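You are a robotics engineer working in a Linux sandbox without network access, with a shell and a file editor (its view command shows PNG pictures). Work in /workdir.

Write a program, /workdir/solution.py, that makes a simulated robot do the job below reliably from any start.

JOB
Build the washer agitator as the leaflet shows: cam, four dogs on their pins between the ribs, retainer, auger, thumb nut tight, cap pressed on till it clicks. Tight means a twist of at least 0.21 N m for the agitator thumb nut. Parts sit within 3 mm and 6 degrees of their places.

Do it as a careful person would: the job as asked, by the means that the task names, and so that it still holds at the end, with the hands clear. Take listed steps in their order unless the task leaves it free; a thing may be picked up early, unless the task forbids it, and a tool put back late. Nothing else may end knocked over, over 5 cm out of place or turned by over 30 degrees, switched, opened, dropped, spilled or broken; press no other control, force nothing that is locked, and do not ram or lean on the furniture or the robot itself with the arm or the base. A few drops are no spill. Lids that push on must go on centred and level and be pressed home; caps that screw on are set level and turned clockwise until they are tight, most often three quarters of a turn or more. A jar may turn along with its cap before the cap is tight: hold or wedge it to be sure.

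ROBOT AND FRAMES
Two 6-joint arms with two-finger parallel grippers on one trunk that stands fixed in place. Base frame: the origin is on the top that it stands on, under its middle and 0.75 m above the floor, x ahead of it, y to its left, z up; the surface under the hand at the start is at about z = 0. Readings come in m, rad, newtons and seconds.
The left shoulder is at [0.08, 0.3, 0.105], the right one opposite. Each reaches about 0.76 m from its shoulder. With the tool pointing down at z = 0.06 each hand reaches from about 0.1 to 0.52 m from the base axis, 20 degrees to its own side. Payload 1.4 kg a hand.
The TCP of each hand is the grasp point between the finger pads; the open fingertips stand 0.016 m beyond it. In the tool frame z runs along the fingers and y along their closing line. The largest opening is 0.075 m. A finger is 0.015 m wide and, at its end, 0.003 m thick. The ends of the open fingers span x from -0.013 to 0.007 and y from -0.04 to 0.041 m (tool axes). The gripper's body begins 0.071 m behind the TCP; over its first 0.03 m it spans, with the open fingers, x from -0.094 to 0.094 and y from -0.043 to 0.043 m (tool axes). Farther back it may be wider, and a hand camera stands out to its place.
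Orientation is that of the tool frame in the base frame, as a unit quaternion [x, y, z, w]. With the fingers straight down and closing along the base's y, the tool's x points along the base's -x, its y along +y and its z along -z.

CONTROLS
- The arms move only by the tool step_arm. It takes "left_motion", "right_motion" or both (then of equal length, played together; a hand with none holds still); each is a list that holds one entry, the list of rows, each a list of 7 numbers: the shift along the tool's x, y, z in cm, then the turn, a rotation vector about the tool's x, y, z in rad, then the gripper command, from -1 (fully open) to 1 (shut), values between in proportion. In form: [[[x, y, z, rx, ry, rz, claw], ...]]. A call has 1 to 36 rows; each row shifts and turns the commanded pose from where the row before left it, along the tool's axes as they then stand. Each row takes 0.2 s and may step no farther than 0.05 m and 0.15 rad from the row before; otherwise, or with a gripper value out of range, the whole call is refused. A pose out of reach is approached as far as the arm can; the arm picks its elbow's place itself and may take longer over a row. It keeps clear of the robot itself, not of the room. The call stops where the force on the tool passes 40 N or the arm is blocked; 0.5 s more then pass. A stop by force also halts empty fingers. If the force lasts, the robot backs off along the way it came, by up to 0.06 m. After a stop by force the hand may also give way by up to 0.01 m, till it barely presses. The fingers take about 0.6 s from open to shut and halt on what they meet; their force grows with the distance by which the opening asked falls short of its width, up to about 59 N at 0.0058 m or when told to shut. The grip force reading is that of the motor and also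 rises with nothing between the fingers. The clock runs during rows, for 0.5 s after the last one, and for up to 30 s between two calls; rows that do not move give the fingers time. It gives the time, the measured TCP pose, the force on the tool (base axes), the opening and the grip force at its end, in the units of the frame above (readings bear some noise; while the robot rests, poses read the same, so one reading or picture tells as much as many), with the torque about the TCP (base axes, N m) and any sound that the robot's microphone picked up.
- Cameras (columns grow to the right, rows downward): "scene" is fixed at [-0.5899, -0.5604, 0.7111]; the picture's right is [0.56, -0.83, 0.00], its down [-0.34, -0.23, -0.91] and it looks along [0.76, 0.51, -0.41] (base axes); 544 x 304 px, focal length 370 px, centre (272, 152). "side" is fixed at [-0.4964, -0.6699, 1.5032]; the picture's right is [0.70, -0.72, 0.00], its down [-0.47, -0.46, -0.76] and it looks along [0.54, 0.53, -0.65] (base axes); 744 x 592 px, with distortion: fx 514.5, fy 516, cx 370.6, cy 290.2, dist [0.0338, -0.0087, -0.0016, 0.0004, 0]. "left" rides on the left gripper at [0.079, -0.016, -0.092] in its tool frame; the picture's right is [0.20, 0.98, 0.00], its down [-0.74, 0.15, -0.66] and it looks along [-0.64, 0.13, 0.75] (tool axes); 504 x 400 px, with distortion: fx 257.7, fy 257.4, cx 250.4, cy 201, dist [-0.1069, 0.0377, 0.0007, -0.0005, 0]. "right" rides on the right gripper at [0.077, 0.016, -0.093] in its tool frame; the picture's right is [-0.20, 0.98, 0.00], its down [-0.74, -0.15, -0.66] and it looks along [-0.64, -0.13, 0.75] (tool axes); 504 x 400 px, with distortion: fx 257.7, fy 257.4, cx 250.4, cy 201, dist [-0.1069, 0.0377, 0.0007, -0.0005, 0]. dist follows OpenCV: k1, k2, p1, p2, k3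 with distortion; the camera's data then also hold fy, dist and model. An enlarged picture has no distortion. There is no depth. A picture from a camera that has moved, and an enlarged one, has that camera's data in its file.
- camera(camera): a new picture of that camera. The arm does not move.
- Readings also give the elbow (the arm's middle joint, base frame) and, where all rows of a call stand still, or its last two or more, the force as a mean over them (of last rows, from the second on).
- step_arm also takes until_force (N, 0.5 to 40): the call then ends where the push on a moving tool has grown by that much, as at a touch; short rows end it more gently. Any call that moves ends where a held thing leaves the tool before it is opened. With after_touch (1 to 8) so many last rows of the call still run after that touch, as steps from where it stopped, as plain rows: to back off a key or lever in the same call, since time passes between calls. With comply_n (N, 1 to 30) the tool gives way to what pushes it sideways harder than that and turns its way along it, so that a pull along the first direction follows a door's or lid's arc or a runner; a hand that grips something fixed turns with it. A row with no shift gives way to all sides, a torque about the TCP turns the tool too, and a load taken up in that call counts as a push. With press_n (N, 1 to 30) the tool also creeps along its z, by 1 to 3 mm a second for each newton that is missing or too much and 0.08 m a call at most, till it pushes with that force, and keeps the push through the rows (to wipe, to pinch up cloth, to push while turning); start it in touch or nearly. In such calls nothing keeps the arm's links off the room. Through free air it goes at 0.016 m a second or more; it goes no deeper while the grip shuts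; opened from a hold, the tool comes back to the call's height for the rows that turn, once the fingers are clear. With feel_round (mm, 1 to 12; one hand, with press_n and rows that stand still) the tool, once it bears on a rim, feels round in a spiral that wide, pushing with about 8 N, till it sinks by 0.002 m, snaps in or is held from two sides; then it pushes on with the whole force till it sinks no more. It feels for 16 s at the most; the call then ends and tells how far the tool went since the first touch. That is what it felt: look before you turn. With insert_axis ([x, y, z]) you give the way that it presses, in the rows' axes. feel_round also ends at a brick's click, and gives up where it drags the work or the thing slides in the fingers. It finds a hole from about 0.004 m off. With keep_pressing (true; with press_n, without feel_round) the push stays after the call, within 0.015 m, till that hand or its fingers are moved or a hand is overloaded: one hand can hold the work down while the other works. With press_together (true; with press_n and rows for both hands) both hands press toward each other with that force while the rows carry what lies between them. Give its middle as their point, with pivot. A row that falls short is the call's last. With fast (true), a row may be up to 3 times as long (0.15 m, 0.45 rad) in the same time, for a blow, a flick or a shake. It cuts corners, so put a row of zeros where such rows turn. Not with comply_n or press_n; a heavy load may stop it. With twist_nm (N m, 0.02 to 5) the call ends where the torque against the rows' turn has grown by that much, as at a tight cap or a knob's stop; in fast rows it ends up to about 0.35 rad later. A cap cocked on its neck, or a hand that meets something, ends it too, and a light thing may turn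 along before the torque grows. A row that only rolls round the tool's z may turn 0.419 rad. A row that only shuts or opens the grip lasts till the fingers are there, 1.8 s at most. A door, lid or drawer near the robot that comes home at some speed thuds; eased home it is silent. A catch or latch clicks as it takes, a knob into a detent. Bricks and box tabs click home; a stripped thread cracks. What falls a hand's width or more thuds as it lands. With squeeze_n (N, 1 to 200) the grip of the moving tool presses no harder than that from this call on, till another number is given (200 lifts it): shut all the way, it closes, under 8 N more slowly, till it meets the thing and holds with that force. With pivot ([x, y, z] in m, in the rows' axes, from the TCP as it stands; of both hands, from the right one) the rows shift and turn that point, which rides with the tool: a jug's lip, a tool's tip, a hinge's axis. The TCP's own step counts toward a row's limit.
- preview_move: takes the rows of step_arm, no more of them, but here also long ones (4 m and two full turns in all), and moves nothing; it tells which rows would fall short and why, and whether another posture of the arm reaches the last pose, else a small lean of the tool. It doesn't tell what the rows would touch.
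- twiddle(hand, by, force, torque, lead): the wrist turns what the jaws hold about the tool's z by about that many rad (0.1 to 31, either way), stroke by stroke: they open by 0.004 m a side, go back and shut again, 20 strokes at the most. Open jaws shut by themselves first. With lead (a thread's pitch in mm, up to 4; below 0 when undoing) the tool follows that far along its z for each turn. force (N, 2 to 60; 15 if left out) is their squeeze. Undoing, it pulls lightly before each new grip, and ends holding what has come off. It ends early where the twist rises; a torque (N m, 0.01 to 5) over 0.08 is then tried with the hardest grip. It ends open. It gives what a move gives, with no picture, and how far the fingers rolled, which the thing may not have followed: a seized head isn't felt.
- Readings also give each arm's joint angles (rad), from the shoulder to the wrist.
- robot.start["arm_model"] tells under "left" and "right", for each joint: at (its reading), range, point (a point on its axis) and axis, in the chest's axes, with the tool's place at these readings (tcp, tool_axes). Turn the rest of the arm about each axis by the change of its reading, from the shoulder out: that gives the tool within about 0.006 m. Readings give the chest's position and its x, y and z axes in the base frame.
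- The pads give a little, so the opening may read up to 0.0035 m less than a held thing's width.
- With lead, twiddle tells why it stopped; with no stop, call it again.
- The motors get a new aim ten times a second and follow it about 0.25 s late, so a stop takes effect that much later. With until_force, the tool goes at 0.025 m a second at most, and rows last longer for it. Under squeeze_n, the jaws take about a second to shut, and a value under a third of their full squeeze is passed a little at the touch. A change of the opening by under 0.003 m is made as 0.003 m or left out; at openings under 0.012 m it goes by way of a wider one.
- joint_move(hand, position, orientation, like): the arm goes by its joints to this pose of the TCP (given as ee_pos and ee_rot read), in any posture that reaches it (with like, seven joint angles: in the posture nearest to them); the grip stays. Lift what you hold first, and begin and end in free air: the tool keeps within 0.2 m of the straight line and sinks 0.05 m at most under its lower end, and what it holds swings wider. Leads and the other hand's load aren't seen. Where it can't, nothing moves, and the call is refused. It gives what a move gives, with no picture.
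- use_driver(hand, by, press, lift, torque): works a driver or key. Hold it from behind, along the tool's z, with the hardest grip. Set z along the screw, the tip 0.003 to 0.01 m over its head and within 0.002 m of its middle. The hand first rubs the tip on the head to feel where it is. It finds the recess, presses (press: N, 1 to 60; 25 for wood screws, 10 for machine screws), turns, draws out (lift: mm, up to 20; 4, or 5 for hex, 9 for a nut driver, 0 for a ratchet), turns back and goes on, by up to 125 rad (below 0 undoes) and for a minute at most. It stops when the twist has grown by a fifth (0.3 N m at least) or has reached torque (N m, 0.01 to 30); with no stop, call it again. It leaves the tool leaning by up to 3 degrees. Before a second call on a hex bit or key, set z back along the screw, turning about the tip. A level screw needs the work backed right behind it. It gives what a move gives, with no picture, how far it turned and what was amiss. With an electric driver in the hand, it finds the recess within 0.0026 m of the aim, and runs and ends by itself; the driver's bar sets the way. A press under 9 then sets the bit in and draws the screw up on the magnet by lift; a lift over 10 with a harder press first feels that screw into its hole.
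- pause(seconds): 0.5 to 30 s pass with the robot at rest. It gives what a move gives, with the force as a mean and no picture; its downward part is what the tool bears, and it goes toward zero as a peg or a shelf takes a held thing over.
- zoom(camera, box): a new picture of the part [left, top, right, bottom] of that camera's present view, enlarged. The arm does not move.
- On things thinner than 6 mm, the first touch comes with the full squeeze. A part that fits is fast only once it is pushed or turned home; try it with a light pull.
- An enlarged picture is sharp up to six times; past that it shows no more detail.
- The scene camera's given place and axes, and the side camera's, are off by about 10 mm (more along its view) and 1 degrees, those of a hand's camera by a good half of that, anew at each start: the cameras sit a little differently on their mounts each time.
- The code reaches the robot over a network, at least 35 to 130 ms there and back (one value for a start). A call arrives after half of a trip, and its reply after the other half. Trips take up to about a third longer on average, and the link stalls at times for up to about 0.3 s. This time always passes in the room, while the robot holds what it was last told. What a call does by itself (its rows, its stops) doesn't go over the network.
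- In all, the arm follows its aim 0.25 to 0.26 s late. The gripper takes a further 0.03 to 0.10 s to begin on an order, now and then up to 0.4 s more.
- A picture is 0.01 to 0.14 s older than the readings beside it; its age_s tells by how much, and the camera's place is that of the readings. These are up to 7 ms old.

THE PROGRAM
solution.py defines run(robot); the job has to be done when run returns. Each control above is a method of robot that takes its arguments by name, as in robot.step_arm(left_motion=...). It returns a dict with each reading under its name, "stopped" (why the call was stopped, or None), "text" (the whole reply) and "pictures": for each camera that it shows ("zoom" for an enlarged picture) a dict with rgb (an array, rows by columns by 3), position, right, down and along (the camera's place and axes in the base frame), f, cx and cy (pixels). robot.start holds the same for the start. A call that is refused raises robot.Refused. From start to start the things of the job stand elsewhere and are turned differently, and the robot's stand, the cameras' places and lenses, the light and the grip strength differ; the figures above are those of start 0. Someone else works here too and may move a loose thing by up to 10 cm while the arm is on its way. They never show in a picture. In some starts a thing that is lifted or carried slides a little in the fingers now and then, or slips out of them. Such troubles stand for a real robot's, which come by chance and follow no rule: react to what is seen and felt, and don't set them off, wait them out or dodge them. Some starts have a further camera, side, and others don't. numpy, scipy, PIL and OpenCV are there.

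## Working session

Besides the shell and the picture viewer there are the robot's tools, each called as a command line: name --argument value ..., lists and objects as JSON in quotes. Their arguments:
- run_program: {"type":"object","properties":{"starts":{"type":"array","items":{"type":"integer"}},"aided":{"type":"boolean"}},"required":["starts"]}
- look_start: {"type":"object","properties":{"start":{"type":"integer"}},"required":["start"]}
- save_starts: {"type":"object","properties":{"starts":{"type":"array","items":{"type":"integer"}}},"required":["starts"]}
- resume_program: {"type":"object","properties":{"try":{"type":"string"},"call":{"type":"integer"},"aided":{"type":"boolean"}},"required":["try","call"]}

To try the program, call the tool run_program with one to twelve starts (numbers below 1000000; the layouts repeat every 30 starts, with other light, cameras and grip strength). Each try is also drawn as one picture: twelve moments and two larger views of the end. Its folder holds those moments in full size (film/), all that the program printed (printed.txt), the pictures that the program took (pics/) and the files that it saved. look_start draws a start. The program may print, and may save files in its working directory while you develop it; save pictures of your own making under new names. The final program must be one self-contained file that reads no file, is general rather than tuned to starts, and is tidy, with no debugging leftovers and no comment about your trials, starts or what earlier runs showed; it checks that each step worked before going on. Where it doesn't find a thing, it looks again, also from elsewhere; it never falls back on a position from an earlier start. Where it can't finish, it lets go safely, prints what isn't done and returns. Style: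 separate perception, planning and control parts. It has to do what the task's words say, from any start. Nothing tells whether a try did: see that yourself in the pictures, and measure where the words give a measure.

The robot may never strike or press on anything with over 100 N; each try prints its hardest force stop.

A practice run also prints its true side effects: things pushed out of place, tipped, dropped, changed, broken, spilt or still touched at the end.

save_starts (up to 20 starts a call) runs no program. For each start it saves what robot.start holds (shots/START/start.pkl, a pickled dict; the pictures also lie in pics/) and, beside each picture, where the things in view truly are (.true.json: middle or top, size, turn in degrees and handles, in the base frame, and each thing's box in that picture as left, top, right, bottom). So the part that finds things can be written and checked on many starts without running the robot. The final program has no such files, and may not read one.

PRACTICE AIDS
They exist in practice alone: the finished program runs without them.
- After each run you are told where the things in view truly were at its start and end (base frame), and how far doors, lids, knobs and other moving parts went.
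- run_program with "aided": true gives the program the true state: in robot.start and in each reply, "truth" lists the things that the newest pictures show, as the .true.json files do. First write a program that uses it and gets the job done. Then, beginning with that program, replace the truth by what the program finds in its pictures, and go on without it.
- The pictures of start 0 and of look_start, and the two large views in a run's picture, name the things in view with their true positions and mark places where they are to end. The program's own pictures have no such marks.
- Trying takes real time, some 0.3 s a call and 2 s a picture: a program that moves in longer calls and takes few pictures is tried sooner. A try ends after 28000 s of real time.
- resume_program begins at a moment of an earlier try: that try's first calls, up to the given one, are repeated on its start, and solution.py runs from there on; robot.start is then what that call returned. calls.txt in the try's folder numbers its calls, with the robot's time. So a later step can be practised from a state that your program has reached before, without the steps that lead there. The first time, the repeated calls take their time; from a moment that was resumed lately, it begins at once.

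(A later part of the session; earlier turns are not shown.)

```bash
cd /workdir; cat src/40_model.py src/50_planning.py src/60_control.py
```

```text
# ======================================================================================
# Perception: where the hand truly is
# ======================================================================================

JOINTS = [0, 1, 3, 4, 5, 6]  # the readings that belong to real joints
ELBOW_FOLD = 2.19  # folded farther, the hand meets the upper arm


class ArmModel:
    """An arm's kinematics, as its readings have them and as its camera shows them to be."""
    DOUBT = np.r_[0.01, 0.015, 0.025, 0.045, 0.045, 0.045, [1.5 * MM] * 3, [0.008] * 3, 3 * MM]

    def __init__(self, start, hand):
        given = start["arm_model"][hand]
        chest = np.array(start["chest position"])
        self.home, self.limits = np.array(given["at"])[JOINTS], np.array(given["range"])[JOINTS]
        self.limits[2, 1] = ELBOW_FOLD
        self.points, self.axes = np.array(given["point"])[JOINTS] + chest, unit(np.array(given["axis"])[JOINTS])
        self.home_tool = frame(given["tcp"] + chest, Rotation.from_matrix(np.transpose(given["tool_axes"])).as_rotvec())
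        self.errors = np.zeros(13)  # the joints' zero errors, the tool's shift and turn on the wrist, and a height
        self.sightings = []

    def chain(self, joints):
        """For rows of joint angles: the tool's poses, and each joint's point and axis."""
        moved = np.tile(np.eye(4), (len(joints), 1, 1))
        points, axes = [], []
        for point, axis, angles in zip(self.points, self.axes, (joints - self.home).T):
            points.append(moved[:, :3, :3] @ point + moved[:, :3, 3])
            axes.append(moved[:, :3, :3] @ axis)
            link = np.tile(np.eye(4), (len(joints), 1, 1))
            link[:, :3, :3] = Rotation.from_rotvec(angles[:, None] * axis).as_matrix()
            link[:, :3, 3] = point - link[:, :3, :3] @ point
            moved = moved @ link
        return moved @ self.home_tool, np.stack(points, 1), np.stack(axes, 1)

    def read_poses(self, joints):
        return self.chain(joints)[0]

    def anchor(self, errors):
        """The shift of the whole arm that leaves the tool's place at the start as it is read."""
        return frame(offset(self.home_tool, self.read_poses(self.home[None] + errors[:6])[0])[:3] + errors[12] * UP)

    def true_poses(self, joints, errors=None):
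        errors = self.errors if errors is None else errors
        return self.anchor(errors) @ self.read_poses(joints + errors[:6]) @ frame(errors[6:9], errors[9:12])

    def true_wrists(self, joints):
        """Where the two big joints behind the hand are."""
        return apply(self.anchor(self.errors), self.chain(joints + self.errors[:6])[1][:, 3:5])

    def corrected(self, joints, poses, errors=None):
        """The true poses that go with these joint and pose readings."""
        return self.true_poses(joints, errors) @ inverse(self.read_poses(joints)) @ poses

    def azimuth(self, points):
        return np.arctan2(*(points[..., :2] - self.points[0, :2]).T[::-1])

    def solve(self, poses):
        """Joint readings that truly give these poses, and how far they stay from their limits (< 0: no way)."""
        goals = inverse(self.anchor(self.errors)) @ poses @ inverse(frame(self.errors[6:9], self.errors[9:12]))
        joints = np.tile((0, 0.3, 1.5, 1.3, np.pi / 2, 0), (len(goals), 1))
        joints[:, 0] = self.azimuth(goals[:, :3, 3])
        joints[:, 5] = (joints[:, 0] - np.arctan2(goals[:, 1, 0], goals[:, 0, 0])) % (2 * np.pi) - np.pi
        joints[:, [0, 5]] *= np.sign(self.axes[0, 2])
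        for _ in range(14):
            reached, points, axes = self.chain(joints)
            miss = offset(goals, reached) * (1, 1, 1, 0.2, 0.2, 0.2)
            rates = np.concatenate([np.cross(axes, reached[:, None, :3, 3] - points), 0.2 * axes], 2)
            step = np.linalg.solve(rates @ rates.transpose(0, 2, 1) + 1e-5 * np.eye(6), rates @ miss[..., None])[..., 0]
            joints += step / np.maximum(1, 2 * np.abs(step).max(1, keepdims=True))
        joints -= self.errors[:6]
        room = np.minimum(joints - self.limits[:, 0], self.limits[:, 1] - joints).min(1)
        return joints, np.where(norm(miss) < 0.2 * MM, room, -1)

    def learn(self, joints, pose, seen, information, landmark):
        """Adds a sighting of an upright landmark, given in the tool's frame, and estimates the errors anew."""
        doubt = inverse(information + np.eye(6)) + np.diag([0.5 * MM] * 3 + [0.004] * 3) ** 2
        self.sightings.append((joints, pose, seen, np.linalg.cholesky(inverse(doubt)).T, landmark))
        joints, poses, seen, weights, landmarks = zip(*self.sightings)
        joints, poses, seen, weights = map(np.array, (joints, poses, seen, weights))
        distinct = list(dict.fromkeys(landmarks))
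        which = [distinct.index(landmark) for landmark in landmarks]

        def places(unknowns):
            return np.array([nudge(landmark.pose, np.r_[x, y, 0, 0, 0, yaw])
                             for landmark, (x, y, yaw) in zip(distinct, unknowns[13:].reshape(-1, 3))])

        def misfit(unknowns):
            expected = inverse(self.corrected(joints, poses, unknowns[:13])) @ places(unknowns)[which]
            return np.r_[(weights @ offset(expected, seen)[..., None]).ravel(), unknowns[:13] / self.DOUBT]

        best = least_squares(misfit, np.r_[self.errors, np.zeros(3 * len(distinct))], loss="soft_l1", f_scale=2,
                             x_scale=0.01).x
        self.errors = best[:13]
        for landmark, place in zip(distinct, places(best)):
            landmark.pose = place


# ======================================================================================
# Planning
# ======================================================================================

FAR_EDGE = 0.43  # the hands avoid the back of the table, where the leaflet and other tall things stand
MAST = (0, 0, 0.06, 0, 1)  # a cylinder: x, y, radius, bottom, top
WRIST_RADIUS = 0.065
JOINT_ROOM = 0.03
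JOINT_SWEEP = (1, 1, 1, 0.6, 0.6, 0.4)  # how far each joint moves the hand, in proportion
HOVER = 35 * MM
GAPE = 15 * MM  # how much wider than a part the fingers open to take it,
RELEASE = 8 * MM  # and to let it go


def symmetries(kind):
    return ANY_TURN[::max(1, kind.period // 15)]


def rests(kind, tilt):
    """Poses, on the ground at the origin, in which a part is tilted by so much the way that the fingers can tip it."""
    if not (tilt and kind.tipping_grasps):
        return ANY_TURN
    turns = [frame(turn=side * tilt * kind.tipping_grasps[0].tool[:3, 1]) for side in (-1, 1)]
    return np.vstack([ANY_TURN @ raised(turn, -apply(turn, kind.skin)[:, 2].min()) for turn in turns])


def cylinders(things):
    rows = [MAST]
    for thing in things:
        for x, y, radius, bottom, top in np.array(thing.kind.bulk) * MM:
            low, high = apply(thing.pose, [(x, y, bottom), (x, y, top)])
            lean = radius * np.sin(tilt_of(thing.pose))
            rows.append((*(low + high)[:2] / 2, radius + norm((high - low)[:2]) / 2,
                         min(low[2], high[2]) - lean, max(low[2], high[2]) + lean))
    return np.array(rows)


def hand_points(opening, lens):
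    """Points over the fingers, the palm, the wrist and the camera, in the tool's frame."""
    heights, backs, thicknesses = np.array(FINGER_SECTIONS[::-1]).T
    finger = [(x, y, z) for z in np.linspace(16, -57, 9) for y in (0, np.interp(z, heights, thicknesses))
              for x in np.linspace(np.interp(z, heights, backs), 6, 2 + int((16 - z) / 9))]
    palm = grid(np.linspace(*PALM[0], 9), np.linspace(*PALM[1], 8), PALM[2][1:])
    wrist = [ring(34, z, 10) - (44, 0, 0) for z in (-90, -130, -170, -210)]
    camera = lens / MM + (9, 0, -9) + np.vstack([22 * unit(grid(*[(-1, 0, 1)] * 3)), [(-35, 0, -8), (-60, 0, -10)]])
    return np.vstack([*both_fingers(finger, opening), palm, *wrist, camera]) * MM


def clearance(poses, points, obstacles):
    """For each pose, the least distance from the points that it carries to the obstacles."""
    placed = apply(poses, points).astype(np.float32)
    least = np.full(len(poses), 0.1)
    low, high = placed.min((0, 1)) - 0.03, placed.max((0, 1)) + 0.03
    for x, y, radius, bottom, top in obstacles:
        if low[0] - radius < x < high[0] + radius and low[1] - radius < y < high[1] + radius and top > low[2]:
            beside = np.hypot(placed[..., 0] - x, placed[..., 1] - y) - radius
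            least = np.minimum(least, np.maximum(beside, np.abs(placed[..., 2] - (top + bottom) / 2)
                                                 - (top - bottom) / 2).min(1))
    return least


def joint_line(start, end):
    return np.linspace(start, end, 2 + int(np.abs((end - start) * JOINT_SWEEP).max() / 0.03))


def shortest_way(stops, is_free, budget=400):
    """Joint angles from the first stop to the second by way of others; lines are checked only when needed."""
    lengths = norm((stops[:, None] - stops) * JOINT_SWEEP) + 0.05
    ways, queue = {0: stops[:1]}, []

    def leave(stop, cost):
        for other in range(len(stops)):
            so_far = cost + lengths[stop, other]
            heapq.heappush(queue, (so_far + 1.5 * lengths[other, 1], so_far, stop, other))

    leave(0, 0)
    while queue and budget and 1 not in ways:
        _, cost, last, stop = heapq.heappop(queue)
        if stop not in ways:
            budget -= 1
            line = joint_line(stops[last], stops[stop])
            if is_free(line):
                ways[stop] = np.vstack([ways[last], line[1:]])
                leave(stop, cost)
    return ways.get(1)


class Planner:
    """Chooses poses and ways for one arm."""

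    def __init__(self, model, mount):
        self.model, self.mount = model, mount
        self.random = np.random.default_rng(0)

    def body(self, opening, load=None):
        points = hand_points(opening, self.mount[:3, 3])
        return points if load is None else np.vstack([points, apply(load.pose, load.kind.skin)])

    def overreach(self, joints, placed):
        """How far the wrist, or the points placed by these joint angles, come beyond the far edge."""
        wrists = self.model.true_wrists(joints)
        return np.maximum(placed[..., 0].max(1), wrists[..., 0].max(1) + WRIST_RADIUS) - FAR_EDGE

    def merit(self, poses, body, obstacles, lift=0.0, least=2 * MM, overreach=0.2):
        """How good it is to have the hand at each pose and up to lift over it; -inf where it cannot be."""
        joints, room = self.model.solve(poses)
        if lift:
            room = np.minimum(room, self.model.solve(raised(poses, lift))[1])
        merit = np.full(len(poses), -np.inf)
        ok = room > JOINT_ROOM
        if ok.any():
            clear = clearance(poses[ok], body, obstacles)
            if lift:
                clear = np.minimum(clear, clearance(raised(poses[ok], lift / 2), body, obstacles))
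            placed = apply(poses[ok], body)
            bulky = placed[:, body[:, 2] < -0.05, 2].min(1) > 19 * MM
            beyond = np.maximum(self.overreach(joints[ok], placed), 0)
            merit[ok] = np.where((clear > least) & bulky & (beyond <= overreach),
                                 np.minimum(room[ok] / 0.15, 1) + np.minimum(clear / 0.01, 1) - beyond / 0.02
                                 - 0.1 * np.abs(joints[ok, 5]), -np.inf)
        return merit

    def viewpoints(self, point, distances, body, obstacles):
        """Poses from which the camera sees a point clear of the fingers, the best first."""
        sight = self.mount[:3, :3] @ unit(np.array([0, -0.27, 1]))
        azimuth = self.model.azimuth(point)
        poses = np.array([hand_frame(point, azimuth + heading * DEG, pitch * DEG) @ frame(-self.mount[:3, 3] - far * sight)
                          for heading, pitch, far in grid(range(-120, 121, 20), range(-10, 41, 10), distances)])
        return self.in_free_air(poses, body, obstacles)

    def outlooks(self, body, obstacles):
        """Poses all round the shoulder from which to look the table over."""
        foot = frame(self.model.points[0] * (1, 1, 0))
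        places = np.array([foot @ spin(azimuth * DEG) @ frame((radius, 0, height), (0, -lean * DEG, 0))
                           for azimuth, radius, height, lean
                           in grid(range(-80, 81, 20), (0.16, 0.22, 0.28, 0.34), (0.15, 0.2), (0, 15, 30))])
        turns = np.array([hand_frame((0, 0, 0), *angles * DEG) for angles in grid(range(-105, 106, 35), (-20, 0, 20))])
        return self.in_free_air(np.vstack(places[:, None] @ turns), body, obstacles)

    def in_free_air(self, poses, body, obstacles):
        """Those poses that keep well clear of everything, the best first."""
        merit = self.merit(poses, body, obstacles, least=20 * MM, overreach=0) - 0.5 * norm(poses[:, :2, 2])
        merit[poses[:, 2, 3] < 0.06] = -np.inf
        return poses[np.argsort(-merit)[:np.isfinite(merit).sum()]]

    def transfer(self, thing, options, goals, lift, obstacles):
        """Of some grasps, the one that best suits both taking a thing and having it at one of the goals (and lift over it).

        Gives the merit, the grasp, and the spin of the thing's own frame that goes with it.
        """
        best = (-np.inf, None, None)
        pose, turns = resting(thing.pose), symmetries(thing.kind)
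        for grasp in options:
            tools, body = pose @ turns @ grasp.tool, self.body(grasp.width + GAPE)
            here = self.merit(tools, body, obstacles, HOVER) - np.abs(tools[:, 2, 1])
            here[apply(tools, body)[..., 2].min(1) < thing.ground[2] + 0.5 * MM] = -np.inf
            if here.max() > -np.inf:
                there = self.merit(goals @ grasp.tool, self.body(grasp.width + RELEASE), obstacles, lift).max()
                merit = here.max() + there - norm(grasp.tool[:2, 2])
                best = max(best, (merit, grasp, turns[here.argmax()]), key=lambda option: option[0])
        return best

    def route(self, start, goal, body, obstacles):
        """Joint angles along a short, free way to a pose."""
        (end,), (room,) = self.model.solve(goal[None])
        if room < 0:
            raise Setback("a pose is out of reach")

        def clear(joints):
            poses = self.model.true_poses(joints)
            placed = apply(poses, body)
            return np.c_[np.minimum(clearance(poses, body, obstacles), placed[..., 2].min(1) - 0.011),
                         15 * MM - self.overreach(joints, placed)]

        def free(joints):
            """The margins, to things and to the far edge, narrow toward an end that is itself close to them."""
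            margins = (slack + norm(joints[:, None] - (start, end))[..., None] * (0.02, 0.04)).min(1)
            return np.all(clear(joints) > np.minimum(15 * MM, margins), 1)

        slack = clear(np.array([start, end])) - 2 * MM
        if free(joint_line(start, end)).all():
            return joint_line(start, end)
        for scatter in (0.15, 0.3, 0.45):
            stops = start + np.clip(self.random.uniform(-0.2, 1.2, (250, 1)), 0, 1) * (end - start)
            stops += self.random.normal((0, -0.5, 0, 0, 0, 0), (1, 1, 1, 1, 0.5, 2), stops.shape) * scatter
            stops = np.clip(stops, *(self.model.limits + (0.05, -0.05)).T)
            way = shortest_way(np.vstack([start, end, stops[free(stops)]]),
                               lambda line: free(line[::4]).all() and free(line).all())
            if way is not None:
                return way
        raise Setback("no free way for the arm")


# ======================================================================================
# Control
# ======================================================================================

STRIDE = 2.5 * MM  # of a step toward a touch
SEATED = 2.5 * MM  # a part that comes to rest lower than this over its seat is in


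class Link:
    """The robot, its latest readings and what it has heard."""

    def __init__(self, robot):
        self.robot, self.readings = robot, robot.start
        self.sounds = ""

    def call(self, control, **arguments):
        try:
            reply = getattr(self.robot, control)(**arguments)
        except self.robot.Refused as refusal:
            raise Setback(f"{control} was refused: {refusal}") from refusal
        if "left_ee_pos" in reply:
            self.readings = reply
        self.sounds += f" {reply.get('heard') or ''}".rstrip()
        return reply


class Arm:
    """One arm with its hand and camera. Poses given to it and by it are true ones, not readings."""

    def __init__(self, link, hand):
        self.link, self.hand = link, hand
        self.model = ArmModel(link.robot.start, hand)
        self.aim = self.read_pose
        self.claw = -1.0
        self.load = None  # the Thing in the fingers, posed in the tool's frame
        self.lens = self.link.call("camera", camera=hand)["pictures"][hand]
        axes = Rotation.from_matrix(np.transpose([self.lens[axis] for axis in ("right", "down", "along")]))
        self.given_mount = inverse(self.read_pose) @ frame(self.lens["position"], axes.as_rotvec())
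        self.mount = camera_mount([self.lens], self.given_mount)

    def reading(self, name):
        return np.array(self.link.readings[f"{self.hand}_{name}"], float)

    @property
    def read_pose(self):
        return frame(self.reading("ee_pos"), Rotation.from_quat(self.reading("ee_rot")).as_rotvec())

    @property
    def joints(self):
        return self.reading("joint angles")[JOINTS]

    @property
    def opening(self):
        return float(self.reading("opening"))

    @property
    def tool(self):
        return self.model.corrected(self.joints[None], self.read_pose)[0]

    def preview(self):
        """What the hand's camera can see, as a view in the tool's frame whose picture is out of date."""
        return View(self.lens, self.mount, [(hand_cover(self.opening), np.eye(4))])

    def look(self, point=None, radius=None):
        """A view from the hand's camera: all of it, or enlarged round a point."""
        whole = self.preview().seen_from(inverse(self.tool))
        if point is None:
            return View(self.link.call("camera", camera=self.hand)["pictures"][self.hand], whole.camera, whole.covers)
        half = whole.size / 2 * np.clip(radius / whole.pixel_size(point) / (whole.size[1] / 2), 1 / 5, 1)
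        middle = np.clip(whole.pixels(point), half, whole.size - half)
        reply = self.link.call("zoom", camera=self.hand, box=np.r_[middle - half, middle + half].tolist())
        return View(reply["pictures"]["zoom"], whole.camera, whole.covers)

    def follow(self, aims, **options):
        """Leads the commanded pose through these readings, one row each; tells whether twist_nm stopped it."""
        stops = [self.aim]
        for aim in aims:
            start, step = stops[-1], offset(aim, stops[-1])
            count = 1 + int(max(norm(step[:3]) / 0.048, norm(step[3:]) / 0.145))
            stops += [nudge(start, step * (i + 1) / count) for i in range(count)]
        stops = np.array(stops)
        steps = offset(inverse(stops[:-1]) @ stops[1:], np.eye(4)) * (100, 100, 100, 1, 1, 1)
        rows = np.c_[steps, np.full(len(steps), self.claw)].tolist()
        for first in range(0, len(rows), 36):
            reply = self.link.call("step_arm", **{f"{self.hand}_motion": [rows[first:first + 36]]}, **options)
            self.aim = self.read_pose if reply["stopped"] else stops[min(first + 36, len(rows))]
            if reply["stopped"] and "twist_nm" in options and "torque" in reply["stopped"]:
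                return True
            if reply["stopped"]:
                raise Setback(f"the {self.hand} arm was stopped: {reply['stopped']}")
            lag = offset(self.aim, self.read_pose)
            if not options and (norm(lag[:3]) > 25 * MM or norm(lag[3:]) > 10 * DEG):
                raise Setback(f"the {self.hand} arm fell short of its aim")
        return False

    def relax(self):
        """Sets the commanded pose to the present one."""
        self.aim = self.read_pose
        self.link.call("joint_move", hand=self.hand, position=self.aim[:3, 3].tolist(),
                       orientation=Rotation.from_matrix(self.aim[:3, :3]).as_quat().tolist(),
                       like=self.reading("joint angles").tolist())

    def drive(self, path, speed, lead=np.zeros(6)):
        """Moves along rows of joint angles, easing in and out, the commanded pose being ahead by lead."""
        poses = self.model.read_poses(path)
        steps = offset(poses[1:], poses[:-1])
        rows = np.r_[0, np.cumsum(np.maximum(norm(steps[:, :3]) / (0.2 * speed), norm(steps[:, 3:]) / 0.11) + 1e-9)]
        ticks = np.linspace(0, 1, 2 + int(1.3 * rows[-1]))[1:]
        at = rows[-1] * (ticks - 0.25 * np.sin(2 * np.pi * ticks) / (2 * np.pi))
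        aims = self.model.read_poses(np.transpose([np.interp(at, rows, joint) for joint in path.T]))
        self.follow([nudge(aim, lead) for aim in aims])

    def glide(self, goal, speed=0.06):
        """Moves the tool in a straight line, making up for the present sag if it carries a load."""
        start = self.tool
        joints, room = self.model.solve(np.array([nudge(start, share * offset(goal, start))
                                                  for share in np.linspace(0, 1, 8)]))
        if room[1:].min() < -0.02:
            raise Setback("a pose is out of reach")
        self.drive(joints, speed, offset(self.aim, self.read_pose) * bool(self.load))

    def swing(self, centre, angle, sink=0.0, **options):
        """Turns the hand about the vertical through a point while it sinks, keeping up any push."""
        poses = [frame(centre - share * sink * UP, share * angle * UP) @ frame(-centre) @ self.tool
                 for share in np.linspace(0, 1, 2 + int(abs(angle) / (7.5 * DEG)))]
        aims = self.model.read_poses(self.model.solve(np.array(poses))[0])
        return self.follow([nudge(aim, offset(self.aim, aims[0])) for aim in aims[1:]], **options)

    def miss(self, goal, point):
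        """The step from the tool's pose to the goal, the shift being that of a point in the tool's frame."""
        return offset(goal @ frame(point), self.tool @ frame(point))

    def shift_aim(self, step, point=np.zeros(3)):
        self.follow([nudge(self.aim @ frame(point), step) @ frame(-point)])

    def settle(self, goal, point=np.zeros(3), within=0.7 * MM):
        """Works off what the soft joints leave of the way to a goal."""
        for _ in range(10):
            miss = self.miss(goal, point)
            if norm(miss[:3] * (1, 1, 0.6)) < within and norm(miss[3:]) < 1 * DEG:
                return
            miss[:3] *= min(1, 5 * MM / norm(miss[:3]))
            self.shift_aim(miss * (0.8, 0.8, 0.8, 0.5, 0.5, 0.5), point)

    def lower(self, goal, point, leeway=3 * MM):
        """Steps down toward a goal, steering by leeway at most, till the hand is held up; gives its height."""
        high, low = self.model.read_poses(self.model.solve(np.array([self.tool, raised(self.tool, -0.02)]))[0])
        stride = offset(low @ frame(point), high @ frame(point)) * STRIDE / 0.02
        heights, steered = [], np.zeros(6)
        while True:
            miss = self.miss(goal, point)
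            heights.append(-miss[2])
            if heights[-1] < -6 * MM or len(heights) > 3 and heights[-4] - heights[-1] < STRIDE:
                return heights[-1]
            steer = steered + miss * (0.5, 0.5, 0, 0, 0, 0)
            steer *= min(1, leeway / (norm(steer) + 1e-9))
            self.shift_aim(stride + steer - steered, point)
            steered = steer

    def wiggle(self, radius):
        """Circles round the commanded place, so that a part on the edge of its hole slides in."""
        self.follow([frame(shift) @ self.aim for shift in ring(radius, 0, 10)] * 2 + [self.aim])

    def insert(self, goal, point):
        """Lowers a part into a close fit, wiggling where it catches; gives its height over the goal."""
        height = self.lower(goal, point)
        for radius in (2.5 * MM, 4 * MM, 5.5 * MM):
            if height < SEATED:
                break
            self.wiggle(radius)
            if -self.miss(goal, point)[2] < height - 1.5 * MM:
                height = self.lower(goal, point, leeway=0)
        return height

    def twist(self):
        """The torque about the vertical, as a mean over a moment at rest."""
        self.follow([self.aim] * 3)
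        return self.reading("torque")[2]

    def push_down(self, force):
        down = self.read_pose[:3, :3].T @ -UP
        self.follow([self.aim] * 15, press_n=force, insert_axis=down.tolist(), keep_pressing=True)

    def open(self, opening):
        self.claw = float(np.clip(1 - 2 * opening / FULL_OPENING, -1, 1))
        self.follow([self.aim] * 2)

    def shut(self, squeeze):
        self.claw = 1.0
        self.follow([self.aim] * 3, squeeze_n=squeeze)
```

```bash
cd /workdir; cat src/70_skills.py
```

```text
# ======================================================================================
# Skills of one arm
# ======================================================================================

BOARD = 8 * MM  # the height of the parts boards' floors
ROUGH = np.r_[[15 * MM] * 3, [4 * DEG] * 2, 10 * DEG]  # doubts about poses: before the arm is calibrated,
STANDING = np.r_[5 * MM, 5 * MM, 3 * MM, 0.6 * DEG, 0.6 * DEG, 10 * DEG]  # of a thing that stands upright,
LEANING = np.r_[[5 * MM] * 3, [4 * DEG] * 3]  # of one that does not,
HELD = np.r_[3 * MM, 1 * MM, 3 * MM, 2 * DEG, 5 * DEG, 5 * DEG]  # and of one in the fingers, in the tool's axes
SQUEEZE = 25  # N
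FIRM_SQUEEZE = 50
FIRST_HEADING = 20 * DEG  # of the hand that sets the nut on
SNUG = 0.15  # N m of twist that end a stroke
TIGHT = 0.3  # N m of twist beyond what the idle joints read
FINGERTIPS = 16 * MM * UP


class Worker:
    """Looks for things, takes them, turns them and fits them together with one arm."""

    def __init__(self, arm, scene):
        self.arm, self.scene = arm, scene
        self.planner = Planner(arm.model, arm.mount)
        self.side = 1 if arm.hand == "left" else -1
        self.vacated = np.zeros(3)  # the last place on the table that a thing was taken from

    # ---- getting about

    def obstacles(self, *spared):
        anywhere = [(0, 0, 1, 0, thing.kind.height + BOARD / 2) for thing in self.scene.sought]
        return np.vstack([cylinders(self.scene.things(*spared)), *anywhere])

    def body(self):
        return self.planner.body(self.arm.opening, self.arm.load)

    def facing(self, point, heading=0.0):
        """A level frame at a point, turned by heading from the way that the arm reaches for it."""
        return frame(point, (self.arm.model.azimuth(point) + heading) * UP)

    def travel(self, goal):
        path = self.planner.route(self.arm.joints, goal, self.body(), self.obstacles())
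        self.arm.drive(path, 0.12 if self.arm.load else 0.18)

    def rise(self, least=HOVER):
        """Goes straight up by least, and on till the hand is clear of everything or can go no higher."""
        heights = np.arange(0, 0.16, 0.005)
        poses = np.array([raised(self.arm.tool, height) for height in heights])
        reached = max(1, np.sum(np.minimum.accumulate(self.arm.model.solve(poses)[1]) > -0.01))
        clear = (heights > least - MM) & (clearance(poses, self.body(), self.obstacles()) > 10 * MM)
        self.arm.glide(poses[np.r_[clear[:reached - 1], True].argmax()])

    def park(self):
        goal = hand_frame((0.27, 0.36 * self.side, 0.2), 0, 14 * DEG)
        if norm(self.arm.miss(goal, np.zeros(3))[:3]) > 15 * MM:
            self.travel(goal)

    def go_to_any(self, poses):
        """Goes to the first of a few poses to which there is a way; tells whether there was one."""
        for pose in poses[:4]:
            try:
                path = self.planner.route(self.arm.joints, pose, self.body(), self.obstacles())
            except Setback:
                continue
            self.arm.drive(path, 0.18)
            return True
        return False

    def go_to_see(self, point, distances):
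        return self.go_to_any(self.planner.viewpoints(point, distances, self.body(), self.obstacles()))

    # ---- looking

    def close_up(self, thing, border=8 * MM):
        return self.arm.look(thing.middle, thing.kind.radius + border)

    def sight(self, thing, spread=STANDING, reach=8 * MM):
        """Measures a thing anew where it is thought to be; gives the fit, or None if it is not there."""
        view = self.close_up(thing, reach).behind(self.scene.things(thing) + ([self.held()] if self.arm.load else []))
        sway = 40 if thing.kind is CAM else 8 if thing.kind.period else 0
        turns = [angle * DEG * thing.pose[:3, 2] for angle in range(-sway, sway + 1, 8)]
        fit = track(view, thing.kind.shape, resting(thing.pose), LEANING if leans(thing.pose) else spread, reach, turns)
        if fit.score < GOOD_FIT:
            return None
        thing.move_to(fit.pose)
        return fit

    def sight_anyhow(self, thing):
        """Measures a thing anew that may lie any way up; gives the fit, or None if it is not there."""
        view = self.close_up(thing, 8 * MM + 0.4 * thing.kind.radius).behind(self.scene.things(thing))
        fit = fit_anyhow(view, thing.kind, thing.middle)
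        if fit.score < GOOD_FIT:
            return None
        thing.move_to(fit.pose)
        return fit

    def confirm(self, thing, reach=8 * MM, anyhow=False):
        """Measures a thing anew that has to be there."""
        if not (self.sight_anyhow(thing) if anyhow else self.sight(thing, reach=reach)):
            if thing in self.scene.standing:
                self.scene.lose(thing)
            raise Setback(f"the {thing.kind.name} is not where it was")

    def is_new(self, thing):
        """Whether a thing stands apart from all known ones."""
        return all(norm(thing.middle[:2] - (x, y)) > radius + 4 * MM for x, y, radius, _, _ in cylinders(self.scene.things()))

    def search(self, wanted, spread=STANDING, floors=(0, BOARD), anyhow=False):
        """Looks the table over, each time from where most of the likely places show, till these things are found."""
        radius, height = np.max([thing.kind.patch for thing in wanted], 0) * MM
        marks = np.vstack([ring(0.8 * radius + 12 * MM, 0, 4), height * UP])
        poses, preview = self.planner.outlooks(self.body(), self.obstacles()), self.arm.preview()
        shown = np.array([preview.seen_from(inverse(pose)).overlooks(PLACES, marks) for pose in poses])
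        joints, unseen = self.arm.model.solve(poses)[0], np.ones(len(PLACES))
        for _ in range(8):
            likely = sum((1 + (norm(PLACES[:, :2] - thing.pose[:2, 3]) / 0.1) ** 2) ** -2 for thing in wanted)
            effort = norm((joints - self.arm.joints) * JOINT_SWEEP)
            if not wanted or not self.go_to_any(poses[np.argsort(-(shown @ (likely * unseen)) / (6 + effort))]):
                return
            view = self.arm.look()
            for kind in sorted({thing.kind for thing in wanted}, key=KINDS.index):
                found = self.find_fallen(view, kind) if anyhow and kind.upset else self.find_upright(view, kind, spread, floors)
                for thing, seen in zip([thing for thing in wanted if thing.kind is kind], found):
                    self.scene.find(thing, seen.pose)
            wanted = [thing for thing in wanted if thing in self.scene.sought]
            unseen[view.overlooks(PLACES, marks)] *= 0.5
            unseen[view.behind(self.scene.things()).overlooks(PLACES, marks)] *= 0.2

    def find_upright(self, view, kind, spread, floors):
        """Yields the upright things of a kind that a view shows, but for known ones."""
        for fit in detect(view.behind(self.scene.things()), kind, floors, spread):
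            seen = Thing(kind, fit.pose)
            if self.is_new(seen) and self.sight(seen, spread):
                yield seen

    def find_fallen(self, view, kind):
        """Yields the likeliest thing of a kind that a view shows, but for known ones, however and on whatever it lies."""
        def in_line(thing, others):
            eye = view.camera[:3, 3]
            return any(norm(np.cross(other.middle - eye, unit(thing.middle - eye))) < kind.radius for other in others)

        known, tried, found = [thing for thing in self.scene.things() if thing.kind is kind], [], []
        for pose in likely_places(view, kind, (0, BOARD, 3 * BOARD), 0.1):
            seen = Thing(kind, pose)
            if len(tried) < 3 and not in_line(seen, known + tried):
                tried.append(Thing(kind, pose))
                fit = self.sight_anyhow(seen)
                if fit and not in_line(seen, known):
                    found.append((fit.score, seen))
        if found:
            yield max(found, key=lambda find: find[0])[1]

    def calibrate(self, kind, floor):
        """Learns the errors of the joints from views of one thing in very different postures."""
        arm, scene, postures = self.arm, self.scene, []
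        thing, = [thing for thing in scene.sought + scene.standing if thing.kind is kind]
        landmark = Thing(kind, thing.pose)
        for _ in range(14):
            if thing in scene.sought:
                self.search([thing], ROUGH, floor + np.arange(-20, 21, 8) * MM)
                if thing in scene.sought:
                    raise Setback(f"the {kind.name} was not found")
                landmark = Thing(kind, thing.pose)
            elif len(postures) == 7:
                return
            elif postures:
                poses = self.planner.viewpoints(thing.middle, kind.radius + np.array((0.14, 0.18, 0.22)),
                                                self.body(), self.obstacles())
                joints = arm.model.solve(poses)[0]
                novelty = norm((joints[:, None] - np.array(postures)) * (2, 1, 1, 2, 2, 0.7)).min(1)
                self.travel(poses[novelty.argmax()])
            fit = self.sight(thing, ROUGH, 25 * MM if len(postures) < 3 else 12 * MM)
            if fit is None:
                scene.lose(thing)
                continue
            postures.append(arm.joints)
            axes = np.kron(np.eye(2), arm.tool[:3, :3])
            landmark.pose = frame((*fit.pose[:2, 3], floor), yaw_of(fit.pose) * UP)
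            arm.model.learn(arm.joints, arm.read_pose, inverse(arm.tool) @ fit.pose, axes.T @ fit.information @ axes,
                            landmark)
            thing.move_to(landmark.pose)
        raise Setback(f"the {arm.hand} arm could not be calibrated")

    # ---- taking and putting down

    def held(self):
        """The thing in the fingers, as it is posed in the room."""
        return Thing(self.arm.load.kind, self.arm.tool @ self.arm.load.pose)

    def sight_load(self):
        """Measures anew how the load sits in the fingers; tells whether it was seen there."""
        load = self.arm.load
        view = self.close_up(self.held()).behind(self.scene.things()).seen_from(self.arm.tool)
        for reach, sway in ((6, 8), (14, 32)):
            turns = [(0, angle * DEG, 0) for angle in range(-sway, sway + 1, 8)]
            fit = track(view, load.kind.shape, load.pose, HELD * reach / 6, reach * MM, turns)
            if fit.score > GOOD_FIT:
                load.pose = fit.pose
                return True
        return False

    def confirm_load(self):
        if not self.sight_load():
            raise Setback(f"the {self.arm.load.kind.name} is not in the fingers as it should be")

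    def descend(self, goal):
        """Lowers the open fingers round a thing."""
        over = frame(15 * MM * unit(UP - goal[2, 1] * goal[:3, 1])) @ goal
        self.arm.glide(over)
        self.arm.settle(over, within=1.5 * MM)
        self.arm.glide(goal)

    def close_on(self, goal, width, squeeze=SQUEEZE):
        """Settles at a pose and shuts the fingers on a thing of this width."""
        arm = self.arm
        arm.settle(goal, within=1 * MM)
        arm.shut(squeeze)
        if not width - 4 * MM < arm.opening < width + 2 * MM:
            raise Setback(f"the fingers stand {arm.opening / MM:.0f} mm apart, not {width / MM:.0f} mm")

    def ease(self, thing, options, goals, lift, spared=None):
        """How well a thing can be taken with one of these grasps and be had at one of the goals."""
        return self.planner.transfer(thing, options, goals, lift, self.obstacles(spared or thing))[0]

    def take(self, thing, options, goals, lift):
        """Picks a thing up in such a way that it can be had at one of the goals and lift over it."""
        arm = self.arm
        for _ in range(3):
            _, grasp, turn = self.planner.transfer(thing, options, goals, lift, self.obstacles(thing))
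            if grasp is None:
                raise Setback(f"no grasp suits the {thing.kind.name}")
            planned = thing.pose = thing.pose @ turn
            arm.open(grasp.width + GAPE)
            self.travel(raised(planned @ grasp.tool, HOVER))
            self.confirm(thing, reach=18 * MM)
            if apart(thing.pose, planned) < 13 * MM:
                break
        self.descend(resting(thing.pose) @ grasp.tool)
        self.close_on(resting(thing.pose) @ grasp.tool, grasp.width)
        self.scene.standing.remove(thing)
        if thing.pose[2, 3] < 2 * BOARD and not leans(thing.pose):
            self.vacated = thing.pose[:3, 3]
        arm.load = Thing(thing.kind, inverse(arm.tool) @ thing.pose)
        arm.load.pose[1, 3] = inverse(grasp.tool)[1, 3]
        self.rise()
        self.confirm_load()

    def goal_merits(self, goals, lift):
        tools = goals @ inverse(self.arm.load.pose)
        return self.planner.merit(tools, self.planner.body(self.arm.opening + RELEASE), self.obstacles(), lift, least=0)

    def best_goal(self, goals, lift):
        """The index of the pose for the load that suits the hand best."""
        merit = self.goal_merits(goals, lift)
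        if merit.max() == -np.inf:
            raise Setback(f"the {self.arm.load.kind.name} cannot be brought to its place as it is held")
        return merit.argmax()

    def release(self):
        """Takes the load as standing where it is; gives it."""
        thing, self.arm.load = self.held(), None
        self.scene.standing.append(thing)
        return thing

    def let_go(self):
        self.arm.relax()
        self.arm.open(self.arm.opening + RELEASE)
        self.rise()

    def put_down(self, goals):
        arm = self.arm
        goal = goals[self.best_goal(goals, HOVER)]
        self.travel(raised(goal, HOVER) @ inverse(arm.load.pose))
        self.sight_load()
        tool = goal @ inverse(arm.load.pose)
        arm.glide(raised(tool, 8 * MM))
        arm.settle(raised(tool, 8 * MM), arm.load.pose[:3, 3], 2 * MM)
        arm.lower(tool, arm.load.pose[:3, 3])
        thing = self.release()
        self.let_go()
        self.confirm(thing, anyhow=leans(goal))
        return thing

    def recover(self):
        """Gets the hand into free air, keeping only what it had lifted."""
        arm = self.arm
        arm.relax()
        if arm.load:
            arm.shut(SQUEEZE)
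            if arm.opening < 5 * MM:
                self.scene.lose(self.release())
        if not arm.load:
            arm.open(max(arm.opening + RELEASE, 30 * MM) if arm.claw == 1 else arm.opening)
        self.rise(HOVER if arm.tool[2, 3] < 0.05 else 0)

    # ---- assembling

    def thread_on(self, guide, seats, fitting):
        """Lowers the load onto one of these seats, given in the guide's frame; gives that seat."""
        arm = self.arm
        seat = seats[self.best_goal(levelled(guide.pose) @ seats, fitting.clear)]

        def tool_at(height):
            return raised(levelled(guide.pose @ raised(seat, fitting.mouth)), height - fitting.mouth) @ inverse(arm.load.pose)

        def hover(height, within):
            if abs(arm.miss(tool_at(height), arm.load.pose[:3, 3])[2]) > 3 * MM:
                arm.glide(tool_at(height))
            arm.settle(tool_at(height), arm.load.pose[:3, 3], within)

        self.travel(tool_at(fitting.clear))
        self.confirm_load()
        self.best_goal(levelled(guide.pose) @ seat[None], fitting.clear)
        hover(fitting.clear, 1.5 * MM)
        for height in [*fitting.looks, *[fitting.looks[-1]] * 2]:
            hover(height, 1.5 * MM)
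            if height != fitting.clear:
                self.confirm_load()
            self.confirm(guide, reach=12 * MM)
            if height == fitting.looks[-1]:
                hover(fitting.mouth + 3 * MM, 0.7 * MM)
                if arm.insert(tool_at(0), arm.load.pose[:3, 3]) < SEATED:
                    return seat
                arm.relax()
        raise Setback(f"the {arm.load.kind.name} does not go down onto its seat")

    def check_seat(self, part, guide, seat):
        """Makes sure by sight, from a second place if need be, that a part lies in its seat."""
        if self.seen_seated(part, guide, seat):
            return
        if self.go_to_see(part.middle, part.kind.radius + np.array((0.14, 0.17, 0.2))):
            if self.seen_seated(part, guide, seat):
                return
        self.confirm(part)
        raise Setback(f"the {part.kind.name} does not lie in its seat")

    def seen_seated(self, part, guide, seat):
        fit = self.sight(part)
        if fit is None or not self.sight(guide):
            return False
        miss = offset(fit.pose, levelled(guide.pose) @ seat)
        aside = norm(np.cross(miss[:3], unit(fit.pose[:3, 3] - (self.arm.tool @ self.arm.mount)[:3, 3])))
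        return aside < 3.2 * MM and norm(miss[:3]) < 6 * MM and (part.kind is not DOG or abs(miss[5]) < 4.5 * DEG)

    def widest_arc(self, centre, options):
        """The grasp with which the hand can turn farthest about a point, and its headings at that arc's ends."""
        def end(grasp, side):
            headings = side * np.arange(0, 81, 5) * DEG
            room = self.arm.model.solve(np.array([self.facing(centre, heading) @ grasp.tool for heading in headings]))[1]
            return headings[max(0, np.sum(np.minimum.accumulate(room) > 2 * JOINT_ROOM) - 1)]

        return max(((grasp, end(grasp, 1), end(grasp, -1)) for grasp in options), key=lambda arc: arc[1] - arc[2])

    def grip_to_turn(self, thing, grasp, heading, squeeze=SQUEEZE):
        """Grips a round thing on the shaft; the fingers may be round it already."""
        def tool_at(heading):
            return self.facing(thing.pose[:3, 3], heading) @ grasp.tool

        if norm(self.arm.miss(tool_at(heading), np.zeros(3))[:3]) > 15 * MM:
            self.arm.open(grasp.width + GAPE)
            self.travel(raised(tool_at(0), 25 * MM))
            self.confirm(thing)
            self.descend(tool_at(0))
            self.arm.swing(thing.pose[:3, 3], heading)
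        self.confirm(thing)
        self.close_on(tool_at(heading), grasp.width, squeeze)

    def turn_cam(self, cam, angle):
        grasp, first, last = self.widest_arc(cam.pose[:3, 3], HUB_GRASPS)
        angle = np.clip(angle, last - first, first - last)
        self.grip_to_turn(cam, grasp, (first + last - angle) / 2)
        self.arm.swing(cam.pose[:3, 3], angle)
        cam.move_to(cam.pose @ spin(angle))
        self.let_go()
        self.confirm(cam)

    def shift_base(self, base, step):
        """Lifts the base by its shaft and sets it down a step away."""
        arm = self.arm
        self.grip_to_turn(base, self.widest_arc(base.pose[:3, 3], BASE.grasps)[0], 0, FIRM_SQUEEZE)
        goal = frame(step) @ arm.tool
        arm.glide(raised(arm.tool, 20 * MM))
        arm.glide(raised(goal, 20 * MM))
        arm.lower(goal, np.zeros(3))
        base.move_to(frame(step) @ base.pose)
        self.let_go()
        self.confirm(base, reach=20 * MM)

    def start_thread(self, auger, seats):
        """Sets the nut on the shaft and gives it a first turn, till a light pull shows that the thread has taken."""
        arm, load = self.arm, self.arm.load
        arm.shut(FIRM_SQUEEZE)
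        for _ in range(4):
            self.thread_on(auger, seats, FITTINGS[NUT])
            nut = self.release()
            _, _, last = self.widest_arc(nut.pose[:3, 3], [Grasp(inverse(load.pose), arm.opening)])
            arm.swing(nut.pose[:3, 3], last - FIRST_HEADING, 3 * MM)
            arm.relax()
            height = arm.tool[2, 3]
            arm.shift_aim(np.r_[8 * MM * UP, 0, 0, 0])
            if arm.tool[2, 3] < height + 4.5 * MM:
                return nut
            self.scene.standing.remove(nut)
            arm.load = load
        raise Setback("the nut's thread does not take")

    def tighten(self, centre, idle):
        """Creeps on till the twist, less what the idle joints read, shows the nut to be tight."""
        twists = [0.0]
        for _ in range(20):
            self.arm.swing(centre, -2 * DEG)
            twists.append(self.arm.twist() - idle)
            if np.mean(twists[-2:]) > TIGHT:
                return True
        return False

    def screw_home(self, nut):
        """Turns the nut clockwise, stroke by stroke, till it is tight."""
        arm, idle = self.arm, [0.1]
        grasp, first, last = self.widest_arc(nut.pose[:3, 3], NUT.grasps)
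        for _ in range(50):
            self.grip_to_turn(nut, grasp, first, FIRM_SQUEEZE)
            centre, start = nut.pose[:3, 3], arm.tool
            snug = arm.swing(centre, last - first, 1.5 * MM, twist_nm=SNUG)
            if not snug:
                idle.append(arm.reading("torque")[2])
            elif self.tighten(centre, np.percentile(idle, 70)):
                self.let_go()
                return
            arm.open(grasp.width + RELEASE)
            arm.relax()
            arm.swing(centre, offset(start, arm.tool)[5] % (2 * np.pi))
        raise Setback("the nut does not get tight")

    def press_home(self, cap):
        """Pushes on the middle of the cap with the shut fingertips, harder and harder, till it clicks."""
        arm = self.arm

        def tool_at(height):
            top = self.facing(cap.pose[:3, 3] + (CAP.height + height) * UP)
            return top @ hand_frame((0, 0, 0), 0, 12 * DEG) @ frame(-FINGERTIPS)

        arm.shut(SQUEEZE)
        self.travel(tool_at(12 * MM))
        self.confirm(cap)
        arm.settle(tool_at(6 * MM), FINGERTIPS, 1 * MM)
        arm.lower(tool_at(0), FINGERTIPS)
        for force in (10, 14, 18, 22, 26, 30, 30):
            arm.push_down(force)
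            if self.has_clicked():
                break
        arm.relax()
        arm.glide(tool_at(15 * MM))
        if not self.has_clicked():
            raise Setback("the cap has not clicked")

    def has_clicked(self):
        return "snap" in self.arm.link.sounds or "click" in self.arm.link.sounds
```

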